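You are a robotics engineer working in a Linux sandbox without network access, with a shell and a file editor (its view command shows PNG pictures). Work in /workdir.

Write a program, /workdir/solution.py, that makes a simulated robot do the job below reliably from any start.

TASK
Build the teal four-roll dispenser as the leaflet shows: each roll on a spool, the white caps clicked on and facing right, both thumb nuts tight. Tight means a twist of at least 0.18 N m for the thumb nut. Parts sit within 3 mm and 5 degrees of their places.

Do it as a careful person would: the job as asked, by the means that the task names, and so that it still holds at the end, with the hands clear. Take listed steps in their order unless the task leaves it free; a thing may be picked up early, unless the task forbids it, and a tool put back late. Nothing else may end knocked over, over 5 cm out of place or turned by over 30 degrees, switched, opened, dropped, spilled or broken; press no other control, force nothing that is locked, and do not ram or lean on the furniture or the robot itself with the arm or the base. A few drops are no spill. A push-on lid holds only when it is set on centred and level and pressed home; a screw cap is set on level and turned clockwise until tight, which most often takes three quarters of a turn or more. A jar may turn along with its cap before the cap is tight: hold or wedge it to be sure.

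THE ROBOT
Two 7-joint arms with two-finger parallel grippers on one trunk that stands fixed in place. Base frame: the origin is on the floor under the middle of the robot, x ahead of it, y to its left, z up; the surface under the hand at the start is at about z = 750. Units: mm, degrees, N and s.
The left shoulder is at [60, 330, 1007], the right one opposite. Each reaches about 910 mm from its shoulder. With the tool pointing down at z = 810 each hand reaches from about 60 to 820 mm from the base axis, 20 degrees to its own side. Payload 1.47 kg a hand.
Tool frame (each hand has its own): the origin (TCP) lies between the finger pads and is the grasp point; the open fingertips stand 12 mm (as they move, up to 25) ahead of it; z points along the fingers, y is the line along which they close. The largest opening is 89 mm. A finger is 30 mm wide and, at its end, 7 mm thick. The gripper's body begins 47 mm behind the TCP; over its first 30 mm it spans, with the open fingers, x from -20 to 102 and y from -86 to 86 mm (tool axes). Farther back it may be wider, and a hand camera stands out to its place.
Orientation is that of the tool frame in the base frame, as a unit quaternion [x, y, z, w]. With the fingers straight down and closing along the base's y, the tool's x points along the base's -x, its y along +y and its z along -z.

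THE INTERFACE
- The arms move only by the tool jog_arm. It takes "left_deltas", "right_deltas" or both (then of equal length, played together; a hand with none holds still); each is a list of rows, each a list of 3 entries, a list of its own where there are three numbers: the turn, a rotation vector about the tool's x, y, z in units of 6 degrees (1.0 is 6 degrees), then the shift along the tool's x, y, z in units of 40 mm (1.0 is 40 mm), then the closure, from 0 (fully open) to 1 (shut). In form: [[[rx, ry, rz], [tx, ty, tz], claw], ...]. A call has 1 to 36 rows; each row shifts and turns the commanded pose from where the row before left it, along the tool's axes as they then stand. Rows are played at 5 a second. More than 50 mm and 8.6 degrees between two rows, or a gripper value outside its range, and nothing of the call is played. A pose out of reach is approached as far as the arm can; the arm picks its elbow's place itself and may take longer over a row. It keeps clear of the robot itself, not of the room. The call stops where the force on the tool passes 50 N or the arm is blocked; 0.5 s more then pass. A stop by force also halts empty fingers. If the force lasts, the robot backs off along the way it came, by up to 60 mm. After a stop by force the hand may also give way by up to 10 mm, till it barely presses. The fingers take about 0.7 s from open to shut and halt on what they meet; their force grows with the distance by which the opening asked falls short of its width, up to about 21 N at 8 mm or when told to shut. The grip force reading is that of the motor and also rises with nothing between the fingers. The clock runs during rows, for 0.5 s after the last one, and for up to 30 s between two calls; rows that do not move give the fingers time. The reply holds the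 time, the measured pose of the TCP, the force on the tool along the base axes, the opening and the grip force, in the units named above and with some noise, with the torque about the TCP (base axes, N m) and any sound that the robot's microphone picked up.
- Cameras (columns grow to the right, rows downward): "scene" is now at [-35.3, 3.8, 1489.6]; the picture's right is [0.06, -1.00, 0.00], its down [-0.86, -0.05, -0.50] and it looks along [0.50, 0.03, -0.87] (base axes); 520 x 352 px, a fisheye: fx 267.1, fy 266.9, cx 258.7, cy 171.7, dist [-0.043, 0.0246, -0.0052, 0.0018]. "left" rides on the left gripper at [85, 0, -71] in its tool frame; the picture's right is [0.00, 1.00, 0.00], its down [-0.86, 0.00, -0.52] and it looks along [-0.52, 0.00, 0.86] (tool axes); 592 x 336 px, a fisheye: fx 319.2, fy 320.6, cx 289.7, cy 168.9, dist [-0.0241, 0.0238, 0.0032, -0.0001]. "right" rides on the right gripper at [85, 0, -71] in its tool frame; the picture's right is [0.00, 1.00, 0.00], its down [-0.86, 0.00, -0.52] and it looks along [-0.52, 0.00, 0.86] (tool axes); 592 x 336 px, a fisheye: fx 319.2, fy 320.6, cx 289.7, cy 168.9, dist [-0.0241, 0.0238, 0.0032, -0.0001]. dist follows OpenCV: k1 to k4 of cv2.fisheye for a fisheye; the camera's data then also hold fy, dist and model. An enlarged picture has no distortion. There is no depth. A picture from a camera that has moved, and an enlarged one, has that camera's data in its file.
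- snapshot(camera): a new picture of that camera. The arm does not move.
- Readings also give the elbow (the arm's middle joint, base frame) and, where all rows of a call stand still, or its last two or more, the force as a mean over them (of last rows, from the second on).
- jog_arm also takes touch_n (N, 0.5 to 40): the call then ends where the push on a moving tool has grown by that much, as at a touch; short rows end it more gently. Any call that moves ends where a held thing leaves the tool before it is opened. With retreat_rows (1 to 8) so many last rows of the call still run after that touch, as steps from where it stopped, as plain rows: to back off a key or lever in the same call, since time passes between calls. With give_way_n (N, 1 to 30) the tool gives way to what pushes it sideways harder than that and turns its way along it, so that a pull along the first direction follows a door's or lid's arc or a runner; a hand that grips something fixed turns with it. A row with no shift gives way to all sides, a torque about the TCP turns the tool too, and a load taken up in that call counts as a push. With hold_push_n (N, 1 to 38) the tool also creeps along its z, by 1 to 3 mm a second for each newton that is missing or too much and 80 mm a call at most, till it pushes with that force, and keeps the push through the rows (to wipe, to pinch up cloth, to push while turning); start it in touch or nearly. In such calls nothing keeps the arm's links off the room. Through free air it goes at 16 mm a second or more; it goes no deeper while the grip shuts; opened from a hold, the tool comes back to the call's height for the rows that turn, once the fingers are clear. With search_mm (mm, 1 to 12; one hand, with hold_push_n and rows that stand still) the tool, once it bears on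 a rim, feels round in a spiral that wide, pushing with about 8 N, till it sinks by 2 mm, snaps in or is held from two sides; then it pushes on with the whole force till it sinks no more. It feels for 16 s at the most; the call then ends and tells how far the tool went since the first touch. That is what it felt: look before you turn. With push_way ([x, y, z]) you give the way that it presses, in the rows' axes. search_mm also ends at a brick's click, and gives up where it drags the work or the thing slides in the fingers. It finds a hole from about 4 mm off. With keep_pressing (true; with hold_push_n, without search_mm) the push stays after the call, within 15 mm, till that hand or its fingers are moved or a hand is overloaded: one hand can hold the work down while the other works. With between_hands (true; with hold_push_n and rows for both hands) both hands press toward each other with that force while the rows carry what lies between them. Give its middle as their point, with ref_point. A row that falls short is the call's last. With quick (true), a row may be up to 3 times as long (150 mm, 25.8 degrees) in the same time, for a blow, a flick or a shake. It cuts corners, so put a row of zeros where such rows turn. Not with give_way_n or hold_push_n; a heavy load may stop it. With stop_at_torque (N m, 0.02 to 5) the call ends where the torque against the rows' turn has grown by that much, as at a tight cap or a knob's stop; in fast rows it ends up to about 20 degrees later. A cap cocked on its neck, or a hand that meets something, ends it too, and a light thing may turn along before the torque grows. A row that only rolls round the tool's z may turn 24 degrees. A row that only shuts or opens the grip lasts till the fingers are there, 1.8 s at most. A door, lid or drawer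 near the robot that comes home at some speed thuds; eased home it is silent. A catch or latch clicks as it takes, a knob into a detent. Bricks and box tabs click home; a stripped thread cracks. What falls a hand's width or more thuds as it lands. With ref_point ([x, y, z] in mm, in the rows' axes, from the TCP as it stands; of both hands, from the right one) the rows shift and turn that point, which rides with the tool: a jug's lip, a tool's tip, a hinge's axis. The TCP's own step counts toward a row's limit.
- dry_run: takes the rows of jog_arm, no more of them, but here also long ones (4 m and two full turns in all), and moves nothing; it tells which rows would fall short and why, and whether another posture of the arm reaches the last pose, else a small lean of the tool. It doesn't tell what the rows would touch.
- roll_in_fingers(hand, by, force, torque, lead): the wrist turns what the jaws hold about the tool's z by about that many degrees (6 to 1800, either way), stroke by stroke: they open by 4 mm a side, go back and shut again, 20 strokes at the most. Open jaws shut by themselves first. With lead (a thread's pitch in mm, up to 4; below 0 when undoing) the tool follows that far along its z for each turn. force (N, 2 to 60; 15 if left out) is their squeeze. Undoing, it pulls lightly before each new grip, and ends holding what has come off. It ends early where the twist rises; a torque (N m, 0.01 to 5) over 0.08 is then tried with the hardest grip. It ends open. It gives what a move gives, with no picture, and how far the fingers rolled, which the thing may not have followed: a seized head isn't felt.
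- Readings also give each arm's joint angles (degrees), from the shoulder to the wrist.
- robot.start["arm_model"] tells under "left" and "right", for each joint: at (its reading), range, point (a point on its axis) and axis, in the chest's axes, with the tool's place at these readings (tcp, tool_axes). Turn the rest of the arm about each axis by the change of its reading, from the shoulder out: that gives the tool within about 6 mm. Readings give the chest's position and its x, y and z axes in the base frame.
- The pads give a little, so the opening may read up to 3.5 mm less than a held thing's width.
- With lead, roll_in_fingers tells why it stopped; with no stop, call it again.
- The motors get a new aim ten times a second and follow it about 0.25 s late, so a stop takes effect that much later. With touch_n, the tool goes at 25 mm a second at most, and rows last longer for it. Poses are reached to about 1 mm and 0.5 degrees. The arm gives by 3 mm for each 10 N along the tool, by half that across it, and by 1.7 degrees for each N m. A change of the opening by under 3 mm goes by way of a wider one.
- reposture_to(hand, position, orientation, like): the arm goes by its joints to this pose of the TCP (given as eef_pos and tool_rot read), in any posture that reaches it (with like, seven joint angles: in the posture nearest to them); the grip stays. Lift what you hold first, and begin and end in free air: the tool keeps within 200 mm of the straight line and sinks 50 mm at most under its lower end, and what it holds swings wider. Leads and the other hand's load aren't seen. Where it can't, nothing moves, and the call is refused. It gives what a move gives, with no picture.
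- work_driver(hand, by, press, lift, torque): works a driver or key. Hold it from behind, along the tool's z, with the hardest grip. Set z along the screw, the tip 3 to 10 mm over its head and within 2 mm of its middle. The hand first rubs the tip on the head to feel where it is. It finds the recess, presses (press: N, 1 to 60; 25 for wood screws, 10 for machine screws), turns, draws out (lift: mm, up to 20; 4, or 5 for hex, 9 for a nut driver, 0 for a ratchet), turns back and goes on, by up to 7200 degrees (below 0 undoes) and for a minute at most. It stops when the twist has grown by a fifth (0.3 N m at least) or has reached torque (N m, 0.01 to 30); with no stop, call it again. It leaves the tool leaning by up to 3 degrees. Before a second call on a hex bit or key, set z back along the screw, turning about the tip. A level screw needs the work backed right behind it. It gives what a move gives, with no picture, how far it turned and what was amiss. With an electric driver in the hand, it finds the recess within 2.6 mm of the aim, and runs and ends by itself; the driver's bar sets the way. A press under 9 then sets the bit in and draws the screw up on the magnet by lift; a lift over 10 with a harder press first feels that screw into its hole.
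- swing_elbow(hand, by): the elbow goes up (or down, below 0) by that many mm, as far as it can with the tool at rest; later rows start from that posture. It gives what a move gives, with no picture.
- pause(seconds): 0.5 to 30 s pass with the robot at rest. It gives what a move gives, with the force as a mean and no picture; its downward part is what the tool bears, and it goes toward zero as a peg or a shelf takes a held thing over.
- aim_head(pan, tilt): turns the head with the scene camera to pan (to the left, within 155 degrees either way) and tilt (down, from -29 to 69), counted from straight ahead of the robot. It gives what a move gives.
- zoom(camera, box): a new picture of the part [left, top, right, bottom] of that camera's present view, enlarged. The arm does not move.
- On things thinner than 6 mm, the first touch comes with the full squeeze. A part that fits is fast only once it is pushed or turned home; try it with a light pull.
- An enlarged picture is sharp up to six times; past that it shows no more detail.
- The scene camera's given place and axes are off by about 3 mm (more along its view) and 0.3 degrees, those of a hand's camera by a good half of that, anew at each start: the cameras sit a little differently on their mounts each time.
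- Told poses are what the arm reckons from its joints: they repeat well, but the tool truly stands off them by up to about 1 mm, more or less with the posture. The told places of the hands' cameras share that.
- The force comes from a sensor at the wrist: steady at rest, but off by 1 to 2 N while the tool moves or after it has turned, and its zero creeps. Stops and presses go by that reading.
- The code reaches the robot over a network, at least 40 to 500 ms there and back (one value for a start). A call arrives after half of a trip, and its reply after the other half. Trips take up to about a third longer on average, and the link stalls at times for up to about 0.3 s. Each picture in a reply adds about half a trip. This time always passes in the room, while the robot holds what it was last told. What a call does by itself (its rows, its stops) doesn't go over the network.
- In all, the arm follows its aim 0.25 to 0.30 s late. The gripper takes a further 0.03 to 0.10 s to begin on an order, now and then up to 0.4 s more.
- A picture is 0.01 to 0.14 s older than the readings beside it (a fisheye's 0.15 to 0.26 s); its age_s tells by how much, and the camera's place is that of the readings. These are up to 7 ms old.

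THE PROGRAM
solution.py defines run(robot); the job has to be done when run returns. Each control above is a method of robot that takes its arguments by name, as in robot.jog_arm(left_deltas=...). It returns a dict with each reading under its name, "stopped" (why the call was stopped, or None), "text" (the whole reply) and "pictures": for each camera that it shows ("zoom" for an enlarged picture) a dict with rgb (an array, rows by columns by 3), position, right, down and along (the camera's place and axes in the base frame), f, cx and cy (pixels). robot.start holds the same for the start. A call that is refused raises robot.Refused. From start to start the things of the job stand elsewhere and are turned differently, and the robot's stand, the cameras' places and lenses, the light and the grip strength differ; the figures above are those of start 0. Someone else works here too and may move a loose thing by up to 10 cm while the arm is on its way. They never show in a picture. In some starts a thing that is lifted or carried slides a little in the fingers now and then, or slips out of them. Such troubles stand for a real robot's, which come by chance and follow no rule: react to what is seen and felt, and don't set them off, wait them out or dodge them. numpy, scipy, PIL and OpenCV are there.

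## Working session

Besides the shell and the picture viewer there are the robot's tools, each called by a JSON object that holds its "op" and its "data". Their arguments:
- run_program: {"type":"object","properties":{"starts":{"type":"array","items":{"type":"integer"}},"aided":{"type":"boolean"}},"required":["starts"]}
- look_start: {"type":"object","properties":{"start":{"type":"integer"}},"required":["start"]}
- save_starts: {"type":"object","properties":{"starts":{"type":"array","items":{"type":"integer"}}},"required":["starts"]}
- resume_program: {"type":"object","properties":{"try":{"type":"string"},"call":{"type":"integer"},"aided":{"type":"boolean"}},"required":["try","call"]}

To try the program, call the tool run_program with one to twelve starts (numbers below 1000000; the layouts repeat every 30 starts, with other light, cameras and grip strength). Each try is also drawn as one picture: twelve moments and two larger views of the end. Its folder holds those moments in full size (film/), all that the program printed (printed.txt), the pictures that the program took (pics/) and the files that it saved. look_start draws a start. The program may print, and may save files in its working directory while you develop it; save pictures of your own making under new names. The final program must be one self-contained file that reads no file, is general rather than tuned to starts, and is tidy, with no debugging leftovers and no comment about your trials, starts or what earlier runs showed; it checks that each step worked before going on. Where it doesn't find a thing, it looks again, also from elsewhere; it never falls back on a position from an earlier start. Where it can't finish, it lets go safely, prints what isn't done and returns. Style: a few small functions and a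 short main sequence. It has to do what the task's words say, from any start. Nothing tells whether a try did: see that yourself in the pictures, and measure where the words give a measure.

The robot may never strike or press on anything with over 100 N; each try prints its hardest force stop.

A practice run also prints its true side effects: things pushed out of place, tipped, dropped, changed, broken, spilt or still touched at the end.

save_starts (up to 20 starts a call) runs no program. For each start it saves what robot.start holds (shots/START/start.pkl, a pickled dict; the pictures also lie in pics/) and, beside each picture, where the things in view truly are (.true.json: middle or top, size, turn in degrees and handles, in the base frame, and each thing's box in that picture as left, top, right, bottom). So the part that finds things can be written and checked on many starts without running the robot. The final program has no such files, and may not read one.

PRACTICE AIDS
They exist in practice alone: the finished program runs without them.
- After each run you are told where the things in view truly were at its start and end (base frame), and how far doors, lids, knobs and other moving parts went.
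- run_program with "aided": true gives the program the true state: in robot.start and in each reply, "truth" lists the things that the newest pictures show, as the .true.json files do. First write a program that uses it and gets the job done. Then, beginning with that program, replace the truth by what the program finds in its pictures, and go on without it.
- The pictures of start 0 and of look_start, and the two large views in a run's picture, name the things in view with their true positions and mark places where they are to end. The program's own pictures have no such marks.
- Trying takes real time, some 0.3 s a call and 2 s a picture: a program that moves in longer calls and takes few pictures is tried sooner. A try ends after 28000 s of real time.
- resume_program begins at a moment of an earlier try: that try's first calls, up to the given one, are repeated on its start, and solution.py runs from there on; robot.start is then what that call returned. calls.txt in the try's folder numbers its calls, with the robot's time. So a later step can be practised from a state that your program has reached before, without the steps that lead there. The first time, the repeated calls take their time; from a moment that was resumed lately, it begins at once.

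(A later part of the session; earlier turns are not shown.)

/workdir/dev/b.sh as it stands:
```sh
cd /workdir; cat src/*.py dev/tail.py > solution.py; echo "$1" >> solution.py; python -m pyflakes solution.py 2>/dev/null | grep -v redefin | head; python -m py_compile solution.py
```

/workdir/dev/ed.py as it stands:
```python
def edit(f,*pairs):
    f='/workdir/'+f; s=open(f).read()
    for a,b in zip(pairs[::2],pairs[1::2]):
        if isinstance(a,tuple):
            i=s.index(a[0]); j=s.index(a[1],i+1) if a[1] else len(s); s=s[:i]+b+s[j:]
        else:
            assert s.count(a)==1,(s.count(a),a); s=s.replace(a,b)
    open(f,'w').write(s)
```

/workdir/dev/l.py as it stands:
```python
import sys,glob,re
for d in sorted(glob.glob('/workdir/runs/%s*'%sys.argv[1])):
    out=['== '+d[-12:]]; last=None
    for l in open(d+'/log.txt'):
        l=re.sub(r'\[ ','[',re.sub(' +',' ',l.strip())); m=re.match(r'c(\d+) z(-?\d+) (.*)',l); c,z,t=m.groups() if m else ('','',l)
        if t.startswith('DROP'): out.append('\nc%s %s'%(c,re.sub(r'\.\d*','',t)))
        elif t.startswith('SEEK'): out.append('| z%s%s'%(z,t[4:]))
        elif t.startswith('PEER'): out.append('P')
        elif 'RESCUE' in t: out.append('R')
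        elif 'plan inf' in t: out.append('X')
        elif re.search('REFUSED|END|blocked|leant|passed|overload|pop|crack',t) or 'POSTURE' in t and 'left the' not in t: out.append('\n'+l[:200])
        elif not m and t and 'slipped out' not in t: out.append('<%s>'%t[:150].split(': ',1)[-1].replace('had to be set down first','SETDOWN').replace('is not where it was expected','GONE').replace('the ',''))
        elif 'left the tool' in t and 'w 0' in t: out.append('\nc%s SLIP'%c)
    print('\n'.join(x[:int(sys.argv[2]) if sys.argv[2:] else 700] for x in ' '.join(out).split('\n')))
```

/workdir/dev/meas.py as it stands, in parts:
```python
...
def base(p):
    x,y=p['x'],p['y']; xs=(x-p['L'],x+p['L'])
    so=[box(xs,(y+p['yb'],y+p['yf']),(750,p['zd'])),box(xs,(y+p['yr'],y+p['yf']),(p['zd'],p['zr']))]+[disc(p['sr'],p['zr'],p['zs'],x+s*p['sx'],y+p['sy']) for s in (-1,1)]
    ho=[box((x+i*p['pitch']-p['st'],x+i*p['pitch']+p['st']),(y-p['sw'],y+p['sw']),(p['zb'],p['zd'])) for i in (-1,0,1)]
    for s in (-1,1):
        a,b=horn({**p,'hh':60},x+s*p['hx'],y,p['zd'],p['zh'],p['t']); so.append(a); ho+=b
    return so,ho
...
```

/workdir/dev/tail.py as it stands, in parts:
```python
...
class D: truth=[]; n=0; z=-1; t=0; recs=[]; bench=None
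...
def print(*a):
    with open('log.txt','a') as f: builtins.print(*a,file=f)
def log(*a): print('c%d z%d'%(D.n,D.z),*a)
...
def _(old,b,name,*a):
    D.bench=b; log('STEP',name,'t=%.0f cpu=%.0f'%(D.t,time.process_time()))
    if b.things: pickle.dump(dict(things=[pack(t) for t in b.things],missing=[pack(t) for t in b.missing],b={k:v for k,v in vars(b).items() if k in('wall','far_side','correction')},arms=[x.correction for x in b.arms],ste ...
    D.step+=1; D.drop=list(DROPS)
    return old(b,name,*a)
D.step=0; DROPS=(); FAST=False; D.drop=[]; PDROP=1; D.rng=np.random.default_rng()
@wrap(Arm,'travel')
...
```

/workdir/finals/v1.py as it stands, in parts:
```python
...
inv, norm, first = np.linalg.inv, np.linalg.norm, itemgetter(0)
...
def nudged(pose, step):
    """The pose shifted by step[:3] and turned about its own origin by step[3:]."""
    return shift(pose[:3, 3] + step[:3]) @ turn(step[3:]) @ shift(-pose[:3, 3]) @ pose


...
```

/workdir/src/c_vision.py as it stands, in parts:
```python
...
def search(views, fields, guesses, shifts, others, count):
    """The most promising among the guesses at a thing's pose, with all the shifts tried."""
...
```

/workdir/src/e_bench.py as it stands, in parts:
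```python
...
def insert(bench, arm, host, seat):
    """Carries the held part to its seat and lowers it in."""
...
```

```bash
cd /workdir && python dev/l.py 045 300; cat > dev/low.sh <<'E'
# low scores and large errors
grep -H " see " runs/$1*/log.txt | sed 's/runs\/..._start//; s/\/log.txt//' | python -c "
import sys,re,numpy as np
for l in sys.stdin:
    s=float(re.search(r' (-?\d\.\d\d) \[',l)[1]); e=re.search(r'ERR \[(.*)\]',l); e=np.array(e[1].split(),float) if e else np.zeros(3)
    if s<0.55 or np.linalg.norm(e[:2])>2.8 or abs(e[2])>3: print(re.sub(' +',' ',l.strip())[:130])"
E
sh dev/low.sh 045; grep -c weak runs/045*/log.txt; grep -h weak runs/045*/log.txt | head
```

```text
== 45_start1007 <fingers did not close on it> | z32 thumb nut 0.86 [377 30 758] t1 <The dispenser is built.> 
c709 z92 END t=1454 cpu=179
== 45_start1009 <orange roll GONE> | z37 orange roll 0.85 [703 -46 759] t1 <The dispenser is built.> 
c640 z80 END t=1361 cpu=162
== 45_start1016 <The dispenser is built.> 
c651 z81 END t=1315 cpu=160
== 45_start1018 <The dispenser is built.> 
c669 z88 END t=1326 cpu=170
== 45_start1019 <fingers did not close on it> | z28 thumb nut 0.87 [403 -66 760] t1 <it tipped over in fingers> <it tipped over in fingers> | z52 orange reel 0.87 [703 56 768] t12 <The dispenser is built.> 
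c727 z97 END t=1498 cpu=196
== /045_start18 <The dispenser is built.> 
c627 z76 END t=1321 cpu=156
1007:c29 z6 see support 0.52 [ 719.5 -122.8 785. ] t0.0 moved [ 719.5 -122.8 785. ] ERR [-0.5 -0.8 -0. ] t0
1009:c238 z34 see orange roll 0.11 [676.6 6.2 759.6] t5.6 moved [ -1.7 -17.5 0.7] ERR [-26.4 52.2 0.6] t0
1016:c30 z6 see support 0.58 [ 717.2 -223.2 785. ] t0.0 moved [ 717.2 -223.2 785. ] ERR [-2.8 -1.2 -0. ] t0
1016:c299 z41 see orange roll 0.91 [638.4 31.7 775.6] t0.0 moved [-0.1 -2. 0. ] ERR [-1.6 -2.3 0.6] t0
1016:c302 z42 see orange roll 0.89 [638.4 31.7 775.6] t0.0 moved [0. 0. 0.] ERR [-1.6 -2.3 0.6] t0
1016:c567 z72 see blue roll 0.91 [497.8 30.2 810. ] t1.0 moved [ 0.8 -0.5 -0. ] ERR [-2.2 -1.8 0. ] t2
runs/045_start1007/log.txt:7
runs/045_start1009/log.txt:2
runs/045_start1016/log.txt:5
runs/045_start1018/log.txt:5
runs/045_start1019/log.txt:4
runs/045_start18/log.txt:3
c181 z26   weak thumb nut 0.27 [596.9 -18.2 818.4]
c181 z26   weak thumb nut 0.29 [604.4  -9.2 818.4]
c190 z27   weak thumb nut 0.27 [606.5  -3.3 823.1]
c254 z36   weak thumb nut 0.28 [456.2 -12.7 820.2]
c396 z54   weak orange reel 0.31 [ 594.3 -108.4  805.8]
c502 z68   weak green reel 0.28 [ 550.7 -108.4  805.8]
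c604 z81   weak cream reel 0.31 [ 507.4 -108.6  805.8]
c192 z27   weak thumb nut 0.32 [607.3  -5.5 823.3]
c439 z59   weak green reel 0.30 [ 551.5 -109.2  806.4]
c151 z22   weak tear plate 0.32 [ 525.4 -110.9  806.6]
```

```bash
cd /workdir && sed -n '/STEP hanging the orange/,/STEP making the green/p' runs/045_start1019/log.txt | cut -c1-150 | head -24;  grep -B5 -A1 "did not close" runs/045_start1007/log.txt | cut -c1-150
```

```text
c339 z47 STEP hanging the orange reel t=868 cpu=114
c343 z48   plan 42.7 left orange reel [644.7 138.8 791.4] z [-0.4 -0.6 -0.7] cam [ 0.3  0.6 -0.7] w 58 
c349 z49   see orange reel 0.71 [640.5 130.9 775. ] t0.9 moved [-0.6 -1.8 -0.1] ERR [-0.5 -1.1 -0. ] t0
c349 z49   plan 41.5 left orange reel [644.  137.1 791.2] z [-0.4 -0.6 -0.7] cam [ 0.4  0.6 -0.7] w 58 
c351 z49    jog_ touch_n=8 [644.2 137.2 791. ] F [ 0.2 -0.2 -0.2] w 69.6
c353 z49    jog_ touch_n=6 [644.  138.  816.7] F [0.  0.6 1.2] w 46.8
hanging the orange reel: it tipped over in the fingers
hanging the orange reel: it tipped over in the fingers
c359 z49    jog_ touch_n=4 [708.7  57.4 812.7] F [ 0.   0.2 -0.6] w 8.0
c376 z52 SEEK orange reel 0.87 [703  56 768] t12 
c376 z52   plan 43.3 left orange reel [703.2  60.4 785.1] z [-0.2 -0.5 -0.8] cam [ 0.4  0.7 -0.6] w 58 
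c381 z53   see orange reel 0.78 [704.1  55.6 769. ] t15.6 moved [ 1.  -0.7  1.2] ERR [ 0.1 -1.4 -0. ] t16
c381 z53   plan 42.3 left orange reel [701.3  59.5 786.1] z [ 0.1 -0.6 -0.8] cam [ 0.2  0.8 -0.5] w 58 
c383 z53    jog_ touch_n=8 [701.8  59.6 786.1] F [0.1 0.  0. ] w 69.6
c385 z53    jog_ touch_n=6 [696.3  60.  810.8] F [-0.2 -0.2 -0.8] w 58.0
c396 z54   see orange reel 0.64 [ 598.3 -110.   847.9] t90.8 moved [ 0.6 -0.   1. ] ERR [-0.7 -1.  -0.1] t90
c396 z54   see base 0.77 [ 534.9 -109.7  749.8] t0.1 moved [ 0.8 -1.3  0.3] 
c396 z54   target [ 582.8 -109.9  812.2]
c398 z54    jog_ touch_n=4 [ 579.  -110.   842.3] F [ 0.  -0.1 -0.5] w 58.0
c399 z54    jog_ touch_n=4 [ 575.7 -109.7  842.8] F [-0.2 -0.2 -0.6] w 58.0
c400 z54    jog_ touch_n=4 [ 581.1 -110.4  842.1] F [ 0.1  0.4 -0.6] w 58.0
c401 z54    jog_ touch_n=4 [ 582.5 -109.6  837.1] F [ 0.  -0.1 -0.7] w 58.0
c402 z54    jog_ touch_n=4 [ 583.5 -109.5  811.7] F [ 0.1  0.  -0.2] w 58.0
c406 z55   see base 0.75 [ 534.7 -109.8  749.7] t0.1 moved [-0.2 -0.1 -0.1] 
c190 z27 STEP thumb nut 2 t=473 cpu=79
c195 z28   plan 20.6 left thumb nut [408.1 -62.7 779.8] z [ 0.  0. -1.] cam [-1. -0. -0.] w 24.5 
c202 z29   see thumb nut 0.92 [408.2 -62.3 759.5] t1.3 moved [-0.2  0.1 -0.3] 
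c202 z29   plan 19.3 left thumb nut [407.8 -62.4 779.4] z [ 0.  0. -1.] cam [-1. -0. -0.] w 24.5 
c204 z29    jog_ touch_n=8 [408.  -62.1 780.1] F [ 0.  -0.1  0. ] w 36.5
thumb nut 2: the fingers did not close on it
c223 z32 SEEK thumb nut 0.86 [377  30 758] t1 
```

```bash
cd /workdir && cat src/*.py > finals/v2.py && python - <<'E'
import sys; sys.path.insert(0,'dev')
from ed import edit
edit('dev/tail.py','''    D.step+=1; D.drop=list(DROPS)
''','''    D.step+=1; D.drop=list(DROPS)
    if b.things and D.rng.random()<SHOVE: b.base.pose=nudged(b.base.pose,D.rng.uniform(-1,1,6)*(50,50,0,0,0,15)); log('DROP fake base shove',b.base.place)
''','D.step=0; DROPS','SHOVE=0; D.step=0; DROPS')
E
sh dev/b.sh "FAST=True; DROPS=('support','plate','nut','spool','roll','cap','reel'); PDROP=0.08; SHOVE=0.04" && python -c "import solution"
```

```text
(no output)
```

{"op": "run_program", "data": {"starts": [1000,1001,1002,1003,1004,1005,1006,1008,1010,1015], "aided": true}}

```text
start 1000: the program ran to its end; ended at 1088 s after 606 calls; force stops 0; side effects: none; picture: runs/046_start1000/film.png
truly, at the start (base frame, mm): reel support middle [762.0, -122.0, 785.0], turned 180.0 degrees; reel support middle [720.0, -122.0, 785.0], turned 180.0 degrees; reel support middle [678.0, -122.0, 785.0], turned 180.0 degrees; tape spool middle [640.0, 133.0, 771.0], turned 180.0 degrees; orange tape roll middle [687.0, 29.0, 759.0], turned 155.0 degrees; tape spool middle [570.0, 133.0, 771.0], turned 180.0 degrees; green tape roll middle [321.0, 125.0, 759.0], turned -146.0 degrees; tape spool middle [500.0, 133.0, 771.0], turned 180.0 degrees; cream tape roll middle [744.0, 139.0, 759.0], turned 133.0 degrees; tape spool middle [430.0, 133.0, 771.0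], turned 180.0 degrees; blue tape roll middle [782.0, 17.0, 759.0], turned -41.0 degrees; tear plate middle [534.0, 72.0, 764.0], turned -176.0 degrees; spool cap middle [323.0, 43.0, 765.0], turned 180.0 degrees; spool cap middle [323.0, -27.0, 765.0], turned 180.0 degrees; spool cap middle [323.0, -97.0, 765.0], turned 180.0 degrees; spool cap middle [326.0, -198.0, 761.0], turned 74.0 degrees
truly, at the end (base frame, mm): reel support middle [492.0, -109.0, 787.0], turned 180.0 degrees; reel support middle [578.0, -109.0, 787.0], turned 180.0 degrees; reel support middle [535.0, -109.0, 787.0], turned 180.0 degrees; tape spool middle [604.0, -108.0, 806.0], turned 90.0 degrees; orange tape roll middle [599.0, -108.0, 805.0], turned 90.0 degrees; tape spool middle [519.0, -108.0, 806.0], turned 90.0 degrees; green tape roll middle [557.0, -108.0, 805.0], turned 90.0 degrees; tape spool middle [475.0, -108.0, 806.0], turned -89.0 degrees; cream tape roll middle [514.0, -108.0, 805.0], turned 90.0 degrees; tape spool middle [562.0, -108.0, 806.0], turned -90.0 degrees; blue tape roll middle [470.0, -108.0, 805.0], turned -83.0 degrees; tear plate middle [535.0, -9.0, 807.0], turned 180.0 degrees; spool cap middle [504.0, -108.0, 806.0], turned 90.0 degrees; spool cap middle [547.0, -108.0, 806.0], turned -90.0 degrees; spool cap middle [589.0, -108.0, 806.0], turned -90.0 degrees; spool cap middle [460.0, -108.0, 806.0], turned -88.0 degrees

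start 1001: the program ran to its end; ended at 1194 s after 731 calls; force stops 0; side effects: none; picture: runs/046_start1001/film.png
truly, at the start (base frame, mm): reel support middle [762.0, -172.0, 785.0], turned 180.0 degrees; reel support middle [720.0, -172.0, 785.0], turned 180.0 degrees; reel support middle [678.0, -172.0, 785.0], turned 180.0 degrees; tape spool middle [641.0, 126.0, 765.0], turned 158.0 degrees; orange tape roll middle [699.0, -84.0, 759.0], turned 91.0 degrees; tape spool middle [570.0, 83.0, 771.0], turned 180.0 degrees; green tape roll middle [338.0, 83.0, 759.0], turned -177.0 degrees; tape spool middle [500.0, 83.0, 771.0], turned 180.0 degrees; cream tape roll middle [813.0, 73.0, 759.0], turned -96.0 degrees; tape spool middle [430.0, 83.0, 771.0], turned 180.0 degrees; blue tape roll middle [796.0, -27.0, 759.0], turned -6.0 degrees; tear plate middle [501.0, 21.0, 764.0], turned -177.0 degrees; spool cap middle [323.0, -7.0, 765.0], turned 180.0 degrees; spool cap middle [323.0, -77.0, 765.0], turned 180.0 degrees; spool cap middle [323.0, -147.0, 765.0], turned 180.0 degrees; spool cap middle [312.0, -246.0, 761.0], turned -32.0 degrees
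truly, at the end (base frame, mm): reel support middle [535.0, -159.0, 787.0], turned -180.0 degrees; reel support middle [578.0, -159.0, 787.0], turned -180.0 degrees; reel support middle [492.0, -159.0, 787.0], turned -180.0 degrees; tape spool middle [605.0, -158.0, 806.0], turned 90.0 degrees; orange tape roll middle [600.0, -158.0, 805.0], turned 90.0 degrees; tape spool middle [519.0, -158.0, 806.0], turned 91.0 degrees; green tape roll middle [557.0, -159.0, 805.0], turned -89.0 degrees; tape spool middle [476.0, -159.0, 806.0], turned 90.0 degrees; cream tape roll middle [514.0, -159.0, 805.0], turned 90.0 degrees; tape spool middle [562.0, -159.0, 806.0], turned 90.0 degrees; blue tape roll middle [471.0, -159.0, 805.0], turned -91.0 degrees; tear plate middle [535.0, -58.0, 807.0], turned -180.0 degrees; spool cap middle [547.0, -159.0, 806.0], turned 90.0 degrees; spool cap middle [504.0, -159.0, 806.0], turned -90.0 degrees; spool cap middle [589.0, -158.0, 806.0], turned -90.0 degrees; spool cap middle [461.0, -160.0, 806.0], turned 92.0 degrees

start 1002: the program ran to its end; ended at 1876 s after 963 calls; force stops 0; side effects: none; picture: runs/046_start1002/film.png
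truly, at the start (base frame, mm): reel support middle [762.0, -122.0, 785.0], turned 180.0 degrees; reel support middle [720.0, -122.0, 785.0], turned 180.0 degrees; reel support middle [678.0, -122.0, 785.0], turned 180.0 degrees; tape spool middle [646.0, 165.0, 766.0], turned -123.0 degrees; orange tape roll middle [691.0, 54.0, 759.0], turned -172.0 degrees; tape spool middle [570.0, 133.0, 771.0], turned 180.0 degrees; green tape roll middle [327.0, 156.0, 759.0], turned 92.0 degrees; tape spool middle [500.0, 133.0, 771.0], turned 180.0 degrees; cream tape roll middle [789.0, 137.0, 759.0], turned 146.0 degrees; tape spool middle [412.0, 156.0, 767.0], turned -83.0 degrees; blue tape roll middle [793.0, 2.0, 759.0], turned -136.0 degrees; tear plate middle [538.0, 76.0, 764.0], turned -177.0 degrees; spool cap middle [323.0, 43.0, 765.0], turned 180.0 degrees; spool cap middle [323.0, -27.0, 765.0], turned 180.0 degrees; spool cap middle [323.0, -97.0, 765.0], turned 180.0 degrees; spool cap middle [315.0, -208.0, 760.0], turned 108.0 degrees
truly, at the end (base frame, mm): reel support middle [492.0, -109.0, 787.0], turned 180.0 degrees; reel support middle [578.0, -109.0, 787.0], turned 180.0 degrees; reel support middle [535.0, -109.0, 787.0], turned 180.0 degrees; tape spool middle [605.0, -109.0, 806.0], turned 90.0 degrees; orange tape roll middle [600.0, -109.0, 805.0], turned 90.0 degrees; tape spool middle [519.0, -108.0, 806.0], turned 90.0 degrees; green tape roll middle [557.0, -108.0, 805.0], turned -90.0 degrees; tape spool middle [476.0, -109.0, 806.0], turned 90.0 degrees; cream tape roll middle [514.0, -108.0, 805.0], turned 90.0 degrees; tape spool middle [562.0, -108.0, 806.0], turned 90.0 degrees; blue tape roll middle [471.0, -110.0, 805.0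], turned -90.0 degrees; tear plate middle [535.0, -9.0, 807.0], turned 179.0 degrees; spool cap middle [461.0, -109.0, 806.0], turned 90.0 degrees; spool cap middle [590.0, -109.0, 806.0], turned 90.0 degrees; spool cap middle [547.0, -108.0, 806.0], turned 90.0 degrees; spool cap middle [504.0, -108.0, 806.0], turned 90.0 degrees

start 1003: the program ran to its end; ended at 728 s after 406 calls; force stops 0; side effects: none; picture: runs/046_start1003/film.png
truly, at the start (base frame, mm): reel support middle [762.0, -122.0, 785.0], turned 180.0 degrees; reel support middle [720.0, -122.0, 785.0], turned 180.0 degrees; reel support middle [678.0, -122.0, 785.0], turned 180.0 degrees; tape spool middle [640.0, 133.0, 771.0], turned 180.0 degrees; orange tape roll middle [725.0, 46.0, 759.0], turned -178.0 degrees; tape spool middle [570.0, 133.0, 771.0], turned -180.0 degrees; green tape roll middle [331.0, 126.0, 759.0], turned 169.0 degrees; tape spool middle [500.0, 133.0, 771.0], turned -180.0 degrees; cream tape roll middle [752.0, 143.0, 759.0], turned -118.0 degrees; tape spool middle [430.0, 133.0, 771.0], turned -180.0 degrees; blue tape roll middle [796.0, -41.0, 759.0], turned 115.0 degrees; tear plate middle [540.0, 80.0, 764.0], turned -180.0 degrees; spool cap middle [323.0, 43.0, 765.0], turned -180.0 degrees; spool cap middle [323.0, -27.0, 765.0], turned 180.0 degrees; spool cap middle [323.0, -97.0, 765.0], turned 180.0 degrees; spool cap middle [285.0, -195.0, 759.0], turned 147.0 degrees
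truly, at the end (base frame, mm): reel support middle [492.0, -109.0, 787.0], turned -179.0 degrees; reel support middle [578.0, -109.0, 787.0], turned 180.0 degrees; reel support middle [535.0, -109.0, 787.0], turned -179.0 degrees; tape spool middle [640.0, 134.0, 771.0], turned 177.0 degrees; orange tape roll middle [725.0, 46.0, 759.0], turned -178.0 degrees; tape spool middle [570.0, 134.0, 771.0], turned 180.0 degrees; green tape roll middle [331.0, 126.0, 759.0], turned 169.0 degrees; tape spool middle [500.0, 134.0, 771.0], turned -180.0 degrees; cream tape roll middle [752.0, 143.0, 759.0], turned -118.0 degrees; tape spool middle [430.0, 133.0, 771.0], turned -180.0 degrees; blue tape roll middle [796.0, -41.0, 759.0], turned 115.0 degrees; tear plate middle [539.0, 100.0, 760.0], turned 180.0 degrees; spool cap middle [323.0, 43.0, 765.0], turned -180.0 degrees; spool cap middle [323.0, -27.0, 765.0], turned 180.0 degrees; spool cap middle [323.0, -97.0, 765.0], turned 180.0 degrees; spool cap middle [285.0, -195.0, 759.0], turned 147.0 degrees

start 1004: the program ran to its end; ended at 1108 s after 701 calls; force stops 0; side effects: none; picture: runs/046_start1004/film.png
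truly, at the start (base frame, mm): reel support middle [762.0, -222.0, 785.0], turned 180.0 degrees; reel support middle [720.0, -222.0, 785.0], turned 180.0 degrees; reel support middle [678.0, -222.0, 785.0], turned 180.0 degrees; tape spool middle [640.0, 33.0, 771.0], turned 180.0 degrees; orange tape roll middle [697.0, -79.0, 759.0], turned -170.0 degrees; tape spool middle [570.0, 33.0, 771.0], turned 180.0 degrees; green tape roll middle [336.0, 24.0, 759.0], turned 35.0 degrees; tape spool middle [503.0, 9.0, 767.0], turned -79.0 degrees; cream tape roll middle [790.0, 31.0, 759.0], turned 120.0 degrees; tape spool middle [426.0, 64.0, 766.0], turned -42.0 degrees; blue tape roll middle [806.0, -87.0, 759.0], turned 146.0 degrees; tear plate middle [535.0, -39.0, 764.0], turned 180.0 degrees; spool cap middle [323.0, -57.0, 765.0], turned 180.0 degrees; spool cap middle [323.0, -127.0, 765.0], turned 180.0 degrees; spool cap middle [323.0, -197.0, 765.0], turned 180.0 degrees; spool cap middle [315.0, -296.0, 761.0], turned -97.0 degrees
truly, at the end (base frame, mm): reel support middle [535.0, -209.0, 787.0], turned 180.0 degrees; reel support middle [578.0, -209.0, 787.0], turned 180.0 degrees; reel support middle [492.0, -209.0, 787.0], turned 180.0 degrees; tape spool middle [605.0, -209.0, 806.0], turned 90.0 degrees; orange tape roll middle [600.0, -209.0, 805.0], turned 90.0 degrees; tape spool middle [519.0, -209.0, 806.0], turned 90.0 degrees; green tape roll middle [557.0, -209.0, 805.0], turned -90.0 degrees; tape spool middle [476.0, -209.0, 806.0], turned 90.0 degrees; cream tape roll middle [515.0, -209.0, 805.0], turned 90.0 degrees; tape spool middle [562.0, -209.0, 806.0], turned 90.0 degrees; blue tape roll middle [471.0, -209.0, 805.0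], turned 90.0 degrees; tear plate middle [536.0, -109.0, 807.0], turned 180.0 degrees; spool cap middle [547.0, -209.0, 806.0], turned 90.0 degrees; spool cap middle [504.0, -209.0, 806.0], turned 90.0 degrees; spool cap middle [590.0, -209.0, 806.0], turned -90.0 degrees; spool cap middle [460.0, -209.0, 806.0], turned -90.0 degrees

start 1005: the program ran to its end; ended at 4654 s after 2211 calls; force stops 0; side effects: disp spool0 on the floor; picture: runs/046_start1005/film.png
truly, at the start (base frame, mm): reel support middle [762.0, -122.0, 785.0], turned 180.0 degrees; reel support middle [720.0, -122.0, 785.0], turned 180.0 degrees; reel support middle [678.0, -122.0, 785.0], turned 180.0 degrees; tape spool middle [649.0, 175.0, 765.0], turned 32.0 degrees; orange tape roll middle [673.0, 65.0, 759.0], turned 179.0 degrees; tape spool middle [570.0, 133.0, 771.0], turned -180.0 degrees; green tape roll middle [332.0, 126.0, 759.0], turned -170.0 degrees; tape spool middle [500.0, 133.0, 771.0], turned -180.0 degrees; cream tape roll middle [794.0, 96.0, 759.0], turned 22.0 degrees; tape spool middle [430.0, 133.0, 771.0], turned -180.0 degrees; blue tape roll middle [727.0, -26.0, 759.0], turned 147.0 degrees; tear plate middle [531.0, 67.0, 764.0], turned 177.0 degrees; spool cap middle [323.0, 43.0, 765.0], turned -180.0 degrees; spool cap middle [323.0, -27.0, 765.0], turned 180.0 degrees; spool cap middle [323.0, -97.0, 765.0], turned 180.0 degrees; spool cap middle [318.0, -208.0, 760.0], turned 8.0 degrees
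truly, at the end (base frame, mm): reel support middle [492.0, -109.0, 787.0], turned -180.0 degrees; reel support middle [578.0, -109.0, 787.0], turned -180.0 degrees; reel support middle [535.0, -109.0, 787.0], turned -180.0 degrees; tape spool middle [588.0, 395.0, 15.0], turned -13.0 degrees; orange tape roll middle [599.0, -109.0, 805.0], turned 90.0 degrees; tape spool middle [605.0, -109.0, 806.0], turned 90.0 degrees; green tape roll middle [557.0, -109.0, 805.0], turned 90.0 degrees; tape spool middle [517.0, -110.0, 806.0], turned 90.0 degrees; cream tape roll middle [512.0, -110.0, 805.0], turned -90.0 degrees; tape spool middle [562.0, -109.0, 806.0], turned 99.0 degrees; blue tape roll middle [727.0, -26.0, 759.0], turned 147.0 degrees; tear plate middle [534.0, -9.0, 807.0], turned -180.0 degrees; spool cap middle [589.0, -109.0, 806.0], turned 90.0 degrees; spool cap middle [502.0, -110.0, 806.0], turned 90.0 degrees; spool cap middle [547.0, -109.0, 806.0], turned -90.0 degrees; spool cap middle [318.0, -208.0, 760.0], turned 8.0 degrees

start 1006: the program ran to its end; ended at 1023 s after 676 calls; force stops 0; side effects: none; picture: runs/046_start1006/film.png
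truly, at the start (base frame, mm): reel support middle [762.0, -172.0, 785.0], turned 180.0 degrees; reel support middle [720.0, -172.0, 785.0], turned 180.0 degrees; reel support middle [678.0, -172.0, 785.0], turned 180.0 degrees; tape spool middle [640.0, 83.0, 771.0], turned 180.0 degrees; orange tape roll middle [716.0, -77.0, 759.0], turned 180.0 degrees; tape spool middle [570.0, 83.0, 771.0], turned -180.0 degrees; green tape roll middle [309.0, 81.0, 759.0], turned 124.0 degrees; tape spool middle [500.0, 83.0, 771.0], turned -180.0 degrees; cream tape roll middle [722.0, 31.0, 759.0], turned 119.0 degrees; tape spool middle [415.0, 107.0, 767.0], turned 165.0 degrees; blue tape roll middle [798.0, -75.0, 759.0], turned 100.0 degrees; tear plate middle [518.0, 21.0, 764.0], turned -179.0 degrees; spool cap middle [323.0, -7.0, 765.0], turned -180.0 degrees; spool cap middle [323.0, -77.0, 765.0], turned 180.0 degrees; spool cap middle [323.0, -147.0, 765.0], turned 180.0 degrees; spool cap middle [323.0, -217.0, 765.0], turned -180.0 degrees
truly, at the end (base frame, mm): reel support middle [534.0, -160.0, 787.0], turned -180.0 degrees; reel support middle [577.0, -160.0, 787.0], turned -180.0 degrees; reel support middle [491.0, -161.0, 787.0], turned -180.0 degrees; tape spool middle [603.0, -160.0, 806.0], turned 90.0 degrees; orange tape roll middle [598.0, -160.0, 805.0], turned 90.0 degrees; tape spool middle [518.0, -160.0, 806.0], turned 90.0 degrees; green tape roll middle [556.0, -160.0, 805.0], turned 90.0 degrees; tape spool middle [475.0, -160.0, 806.0], turned 91.0 degrees; cream tape roll middle [513.0, -160.0, 805.0], turned 90.0 degrees; tape spool middle [561.0, -160.0, 806.0], turned -90.0 degrees; blue tape roll middle [469.0, -160.0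, 805.0], turned 93.0 degrees; tear plate middle [533.0, -61.0, 807.0], turned 180.0 degrees; spool cap middle [588.0, -160.0, 806.0], turned 90.0 degrees; spool cap middle [503.0, -160.0, 806.0], turned 90.0 degrees; spool cap middle [546.0, -160.0, 806.0], turned 91.0 degrees; spool cap middle [459.0, -160.0, 806.0], turned 89.0 degrees

start 1008: the program ran to its end; ended at 1504 s after 804 calls; force stops 0; side effects: none; picture: runs/046_start1008/film.png
truly, at the start (base frame, mm): reel support middle [762.0, -172.0, 785.0], turned 180.0 degrees; reel support middle [720.0, -172.0, 785.0], turned 180.0 degrees; reel support middle [678.0, -172.0, 785.0], turned 180.0 degrees; tape spool middle [640.0, 83.0, 771.0], turned 180.0 degrees; orange tape roll middle [699.0, -82.0, 759.0], turned -180.0 degrees; tape spool middle [570.0, 83.0, 771.0], turned -180.0 degrees; green tape roll middle [324.0, 111.0, 759.0], turned 38.0 degrees; tape spool middle [500.0, 83.0, 771.0], turned -180.0 degrees; cream tape roll middle [801.0, 81.0, 759.0], turned 79.0 degrees; tape spool middle [430.0, 83.0, 771.0], turned -180.0 degrees; blue tape roll middle [789.0, -71.0, 759.0], turned 116.0 degrees; tear plate middle [535.0, 11.0, 764.0], turned 180.0 degrees; spool cap middle [323.0, -7.0, 765.0], turned -180.0 degrees; spool cap middle [323.0, -77.0, 765.0], turned 180.0 degrees; spool cap middle [323.0, -147.0, 765.0], turned 180.0 degrees; spool cap middle [323.0, -253.0, 760.0], turned -14.0 degrees
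truly, at the end (base frame, mm): reel support middle [536.0, -159.0, 787.0], turned -180.0 degrees; reel support middle [579.0, -158.0, 787.0], turned -180.0 degrees; reel support middle [492.0, -159.0, 787.0], turned -180.0 degrees; tape spool middle [605.0, -158.0, 806.0], turned 90.0 degrees; orange tape roll middle [600.0, -158.0, 805.0], turned 90.0 degrees; tape spool middle [520.0, -158.0, 806.0], turned 90.0 degrees; green tape roll middle [557.0, -158.0, 805.0], turned -90.0 degrees; tape spool middle [475.0, -158.0, 806.0], turned 91.0 degrees; cream tape roll middle [515.0, -158.0, 805.0], turned -90.0 degrees; tape spool middle [562.0, -158.0, 806.0], turned -90.0 degrees; blue tape roll middle [470.0, -158.0, 805.0], turned 91.0 degrees; tear plate middle [534.0, -59.0, 807.0], turned -180.0 degrees; spool cap middle [547.0, -158.0, 806.0], turned 90.0 degrees; spool cap middle [504.0, -158.0, 806.0], turned 90.0 degrees; spool cap middle [590.0, -158.0, 806.0], turned -90.0 degrees; spool cap middle [460.0, -158.0, 806.0], turned -89.0 degrees

start 1010: the program ran to its end; ended at 783 s after 436 calls; force stops 0; side effects: none; picture: runs/046_start1010/film.png
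truly, at the start (base frame, mm): reel support middle [762.0, -122.0, 785.0], turned 180.0 degrees; reel support middle [720.0, -122.0, 785.0], turned 180.0 degrees; reel support middle [678.0, -122.0, 785.0], turned 180.0 degrees; tape spool middle [640.0, 133.0, 771.0], turned 180.0 degrees; orange tape roll middle [679.0, 47.0, 759.0], turned -175.0 degrees; tape spool middle [570.0, 133.0, 771.0], turned -180.0 degrees; green tape roll middle [334.0, 115.0, 759.0], turned 176.0 degrees; tape spool middle [500.0, 133.0, 771.0], turned -180.0 degrees; cream tape roll middle [795.0, 107.0, 759.0], turned 55.0 degrees; tape spool middle [428.0, 174.0, 765.0], turned 127.0 degrees; blue tape roll middle [771.0, -22.0, 759.0], turned -157.0 degrees; tear plate middle [537.0, 68.0, 764.0], turned 179.0 degrees; spool cap middle [323.0, 43.0, 765.0], turned -180.0 degrees; spool cap middle [323.0, -27.0, 765.0], turned 180.0 degrees; spool cap middle [323.0, -97.0, 765.0], turned 180.0 degrees; spool cap middle [323.0, -167.0, 765.0], turned -180.0 degrees
truly, at the end (base frame, mm): reel support middle [492.0, -109.0, 787.0], turned -179.0 degrees; reel support middle [578.0, -109.0, 787.0], turned -180.0 degrees; reel support middle [535.0, -109.0, 787.0], turned 179.0 degrees; tape spool middle [640.0, 133.0, 771.0], turned 180.0 degrees; orange tape roll middle [679.0, 47.0, 759.0], turned -175.0 degrees; tape spool middle [570.0, 133.0, 771.0], turned -180.0 degrees; green tape roll middle [334.0, 115.0, 759.0], turned 176.0 degrees; tape spool middle [500.0, 133.0, 771.0], turned -180.0 degrees; cream tape roll middle [795.0, 107.0, 759.0], turned 55.0 degrees; tape spool middle [428.0, 174.0, 765.0], turned 127.0 degrees; blue tape roll middle [771.0, -22.0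, 759.0], turned -157.0 degrees; tear plate middle [535.0, 19.0, 752.0], turned -178.0 degrees; spool cap middle [323.0, 43.0, 765.0], turned -180.0 degrees; spool cap middle [323.0, -27.0, 765.0], turned 180.0 degrees; spool cap middle [323.0, -97.0, 765.0], turned 180.0 degrees; spool cap middle [323.0, -167.0, 765.0], turned -180.0 degrees

start 1015: the program ran to its end; ended at 1300 s after 765 calls; force stops 0; side effects: none; picture: runs/046_start1015/film.png
truly, at the start (base frame, mm): reel support middle [762.0, -122.0, 785.0], turned 180.0 degrees; reel support middle [720.0, -122.0, 785.0], turned 180.0 degrees; reel support middle [678.0, -122.0, 785.0], turned 180.0 degrees; tape spool middle [640.0, 133.0, 771.0], turned 180.0 degrees; orange tape roll middle [665.0, 53.0, 759.0], turned 177.0 degrees; tape spool middle [570.0, 133.0, 771.0], turned -180.0 degrees; green tape roll middle [323.0, 145.0, 759.0], turned -174.0 degrees; tape spool middle [500.0, 133.0, 771.0], turned -180.0 degrees; cream tape roll middle [769.0, 71.0, 759.0], turned -43.0 degrees; tape spool middle [412.0, 162.0, 766.0], turned -77.0 degrees; blue tape roll middle [778.0, -33.0, 759.0], turned -19.0 degrees; tear plate middle [494.0, 66.0, 764.0], turned -175.0 degrees; spool cap middle [323.0, 43.0, 765.0], turned -180.0 degrees; spool cap middle [323.0, -27.0, 765.0], turned 180.0 degrees; spool cap middle [300.0, -123.0, 761.0], turned 77.0 degrees; spool cap middle [331.0, -238.0, 759.0], turned 15.0 degrees
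truly, at the end (base frame, mm): reel support middle [492.0, -109.0, 787.0], turned -180.0 degrees; reel support middle [578.0, -109.0, 787.0], turned -180.0 degrees; reel support middle [535.0, -108.0, 787.0], turned -180.0 degrees; tape spool middle [604.0, -108.0, 806.0], turned 90.0 degrees; orange tape roll middle [599.0, -108.0, 805.0], turned 90.0 degrees; tape spool middle [519.0, -108.0, 806.0], turned 90.0 degrees; green tape roll middle [556.0, -108.0, 805.0], turned 90.0 degrees; tape spool middle [476.0, -108.0, 806.0], turned 90.0 degrees; cream tape roll middle [514.0, -108.0, 805.0], turned -90.0 degrees; tape spool middle [561.0, -108.0, 806.0], turned 90.0 degrees; blue tape roll middle [471.0, -108.0, 805.0], turned -90.0 degrees; tear plate middle [534.0, -8.0, 807.0], turned 180.0 degrees; spool cap middle [546.0, -108.0, 806.0], turned 90.0 degrees; spool cap middle [589.0, -108.0, 806.0], turned 90.0 degrees; spool cap middle [460.0, -108.0, 806.0], turned 90.0 degrees; spool cap middle [503.0, -108.0, 806.0], turned 90.0 degrees
```

```bash
cd /workdir && python dev/l.py 046 400 | cut -c1-400 | head -150
```

```text
== 46_start1000 
c494 DROP fake base shove [545 -153 749] | z70 base 0.52 [536 -109 749] t1 <The dispenser is built.> 
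c606 z80 END t=1088 cpu=183
== 46_start1001 
c414 DROP green reel [544 -105 883] | z59 green reel 0.20 [568 -105 816] t21 ERR [12.3 -1. 27.3] t16 MISSING green reel | z61 green reel 0.85 [558 -105 789] t15 R R <green reel SETDOWN> | z65 green reel 0.85 [687 14 769] t2 <The dispenser is built.> 
c731 z91 END t=1194 cpu=204
== 46_start1002 
c323 DROP cap [624 108 853] | z48 cap 0.85 [606 74 758] t165 R R <cap SETDOWN> | z52 cap 0.83 [711 -56 760] t180 R R <cap SETDOWN> | z56 cap 0.83 [762 51 761] t179 R R <cap SETDOWN> | z60 cap 0.85 [762 52 759] t174 R R <cap SETDOWN> | z64 cap 0.86 [730 20 758] t175 R R <cap SETDOWN> | z68 cap 0.89 [719 -27 760] t5 
c688 DROP fake base shove [518 -104 751] | z89 base 0.46 [536 -108 751] t0 
c753 DROP cap [487 -64 859] | z97 cap 0.86 [488 -61 782] t24 
c819 DROP cream reel [596 30 896] | z105 cream reel 0.82 [652 60 770] t14 <The dispenser is built.> 
c963 z119 END t=1876 cpu=286
== 46_start1003 
c142 SLIP 
c143 SLIP <stopped (left hand): held thing left tool; commanded pose is now measured one> | z23 tear plate 0.70 [541 100 758] t44 ERR [1.6 0.4 -1.5] t138 X X X <there is no way to grip it> X X X <there is no way to grip it> X X X <there is no way to grip it> X X X <there is no way to grip it> X X X <there is no way to grip it> X X X <there is no way to grip it> X X X <there is no way to grip it> X
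c406 z76 END t=728 cpu=203
== 46_start1004 
c535 DROP fake base shove [532 -220 750] | z73 base 0.68 [537 -210 749] t0 <The dispenser is built.> 
c701 z88 END t=1108 cpu=193
== 46_start1005 
c228 DROP spool [643 155 802] P P | z39 spool 0.18 [448 -82 784] t96 ERR [12.6 -215.4 13.3] t0 MISSING spool P P P P | z45 spool 0.22 [593 141 828] t119 ERR [22.9 13. 59.4] t0 MISSING spool P 
c323 DROP cap [463 -1 850] | z53 spool 0.66 [465 60 748] t165 ERR [33.7 -73.4 -18.3] t0 cap 0.16 [463 39 843] t115 ERR [-0.1 -21.4 83.6] t166 MISSING cap | z55 cap 0.13 [551 183 823] t127 ERR [88. 125.4 64. ] t166 MISSING cap | z57 cap 0.11 [584 183 828] t35 ERR [121. 123.2 67. ] t166 MISSING cap X X X <there is no way to grip it> | z62 cap 0.15 [579 175 831] t78 ERR [116.6 117.4 70.2] t166 MISSIN
c722 DROP fake base shove [576 -72 749] | z124 spool 0.20 [590 -133 779] t141 ERR [-14.2 -20.9 -23. ] t90 MISSING spool | z126 spool 0.24 [589 -108 788] t113 ERR [-20.7 0.7 -15.5] t90 base 0.31 [577 -109 750] t1 MISSING spool MISSING base | z128 spool 0.32 [569 -109 814] t68 ERR [-31. 0.2 5.8] t90 base 0.70 [534 -109 749] t0 MISSING spool P P P P P P P 
c795 DROP green roll [408 132 811] 
c797 SLIP | z139 spool 0.14 [433 134 821] t28 ERR [3.8 3.4 45.4] t0 green roll 0.82 [396 99 779] t90 MISSING spool P P P P P P P R R R <cap SETDOWN> | z155 spool 0.67 [703 70 750] t179 ERR [98.1 178.8 -51.1] t90 cap 0.25 [746 102 820] t156 ERR [41.2 32.3 62.1] t0 MISSING cap | z157 cap 0.88 [704 70 761] t4 X X R R <cap SETDOWN> | z163 cap 0.85 [384 -133 761] t3 | z165 spool 0.49 [724 -34 766] t149
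c2211 z403 END t=4654 cpu=1295
== 46_start1006 
c232 DROP spool [414 118 795] | z37 spool 0.84 [395 101 769] t19 <The dispenser is built.> 
c676 z83 END t=1023 cpu=156
== 46_start1008 
c214 SLIP | z34 thumb nut 0.87 [388 -203 757] t0 
c401 DROP cap [407 58 821] | z57 cap 0.84 [351 44 756] t176 R R <cap SETDOWN> | z61 cap 0.88 [706 42 760] t3 
c541 DROP cream roll [799 81 789] | z75 cream roll 0.92 [801 113 760] t1 
c682 SLIP | z93 blue roll 0.93 [772 -52 760] t1 <The dispenser is built.> 
c804 z104 END t=1504 cpu=203
== 46_start1010 
c93 DROP fake base shove [540 -94 749] | z17 base 0.81 [535 -110 751] t0 
c161 DROP tear plate [535 -0 840] | z25 tear plate 0.80 [534 19 751] t1 ERR [-1. -0.2 -1. ] t180 X X X <there is no way to grip it> X X X <there is no way to grip it> X X X <there is no way to grip it> X X X <there is no way to grip it> X X X <there is no way to grip it> X X X <there is no way to grip it> X X X <there is no way to grip it> X X X <there is no way to grip it> X X X <there is no way 
c436 z81 END t=783 cpu=246
== 46_start1015 
c79 DROP support [599 -110 870] | z15 support 0.67 [600 -113 807] t2 ERR [1.1 -1.3 6.1] t0 | z17 support 0.66 [600 -112 801] t0 R R <support SETDOWN> | z21 support 0.74 [384 -183 781] t0 
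c283 DROP thumb nut [399 -16 846] | z42 thumb nut 0.87 [403 -16 759] t13 <fingers did not close on it> | z88 blue roll 0.93 [762 35 761] t1 <The dispenser is built.> 
c765 z99 END t=1300 cpu=234
```

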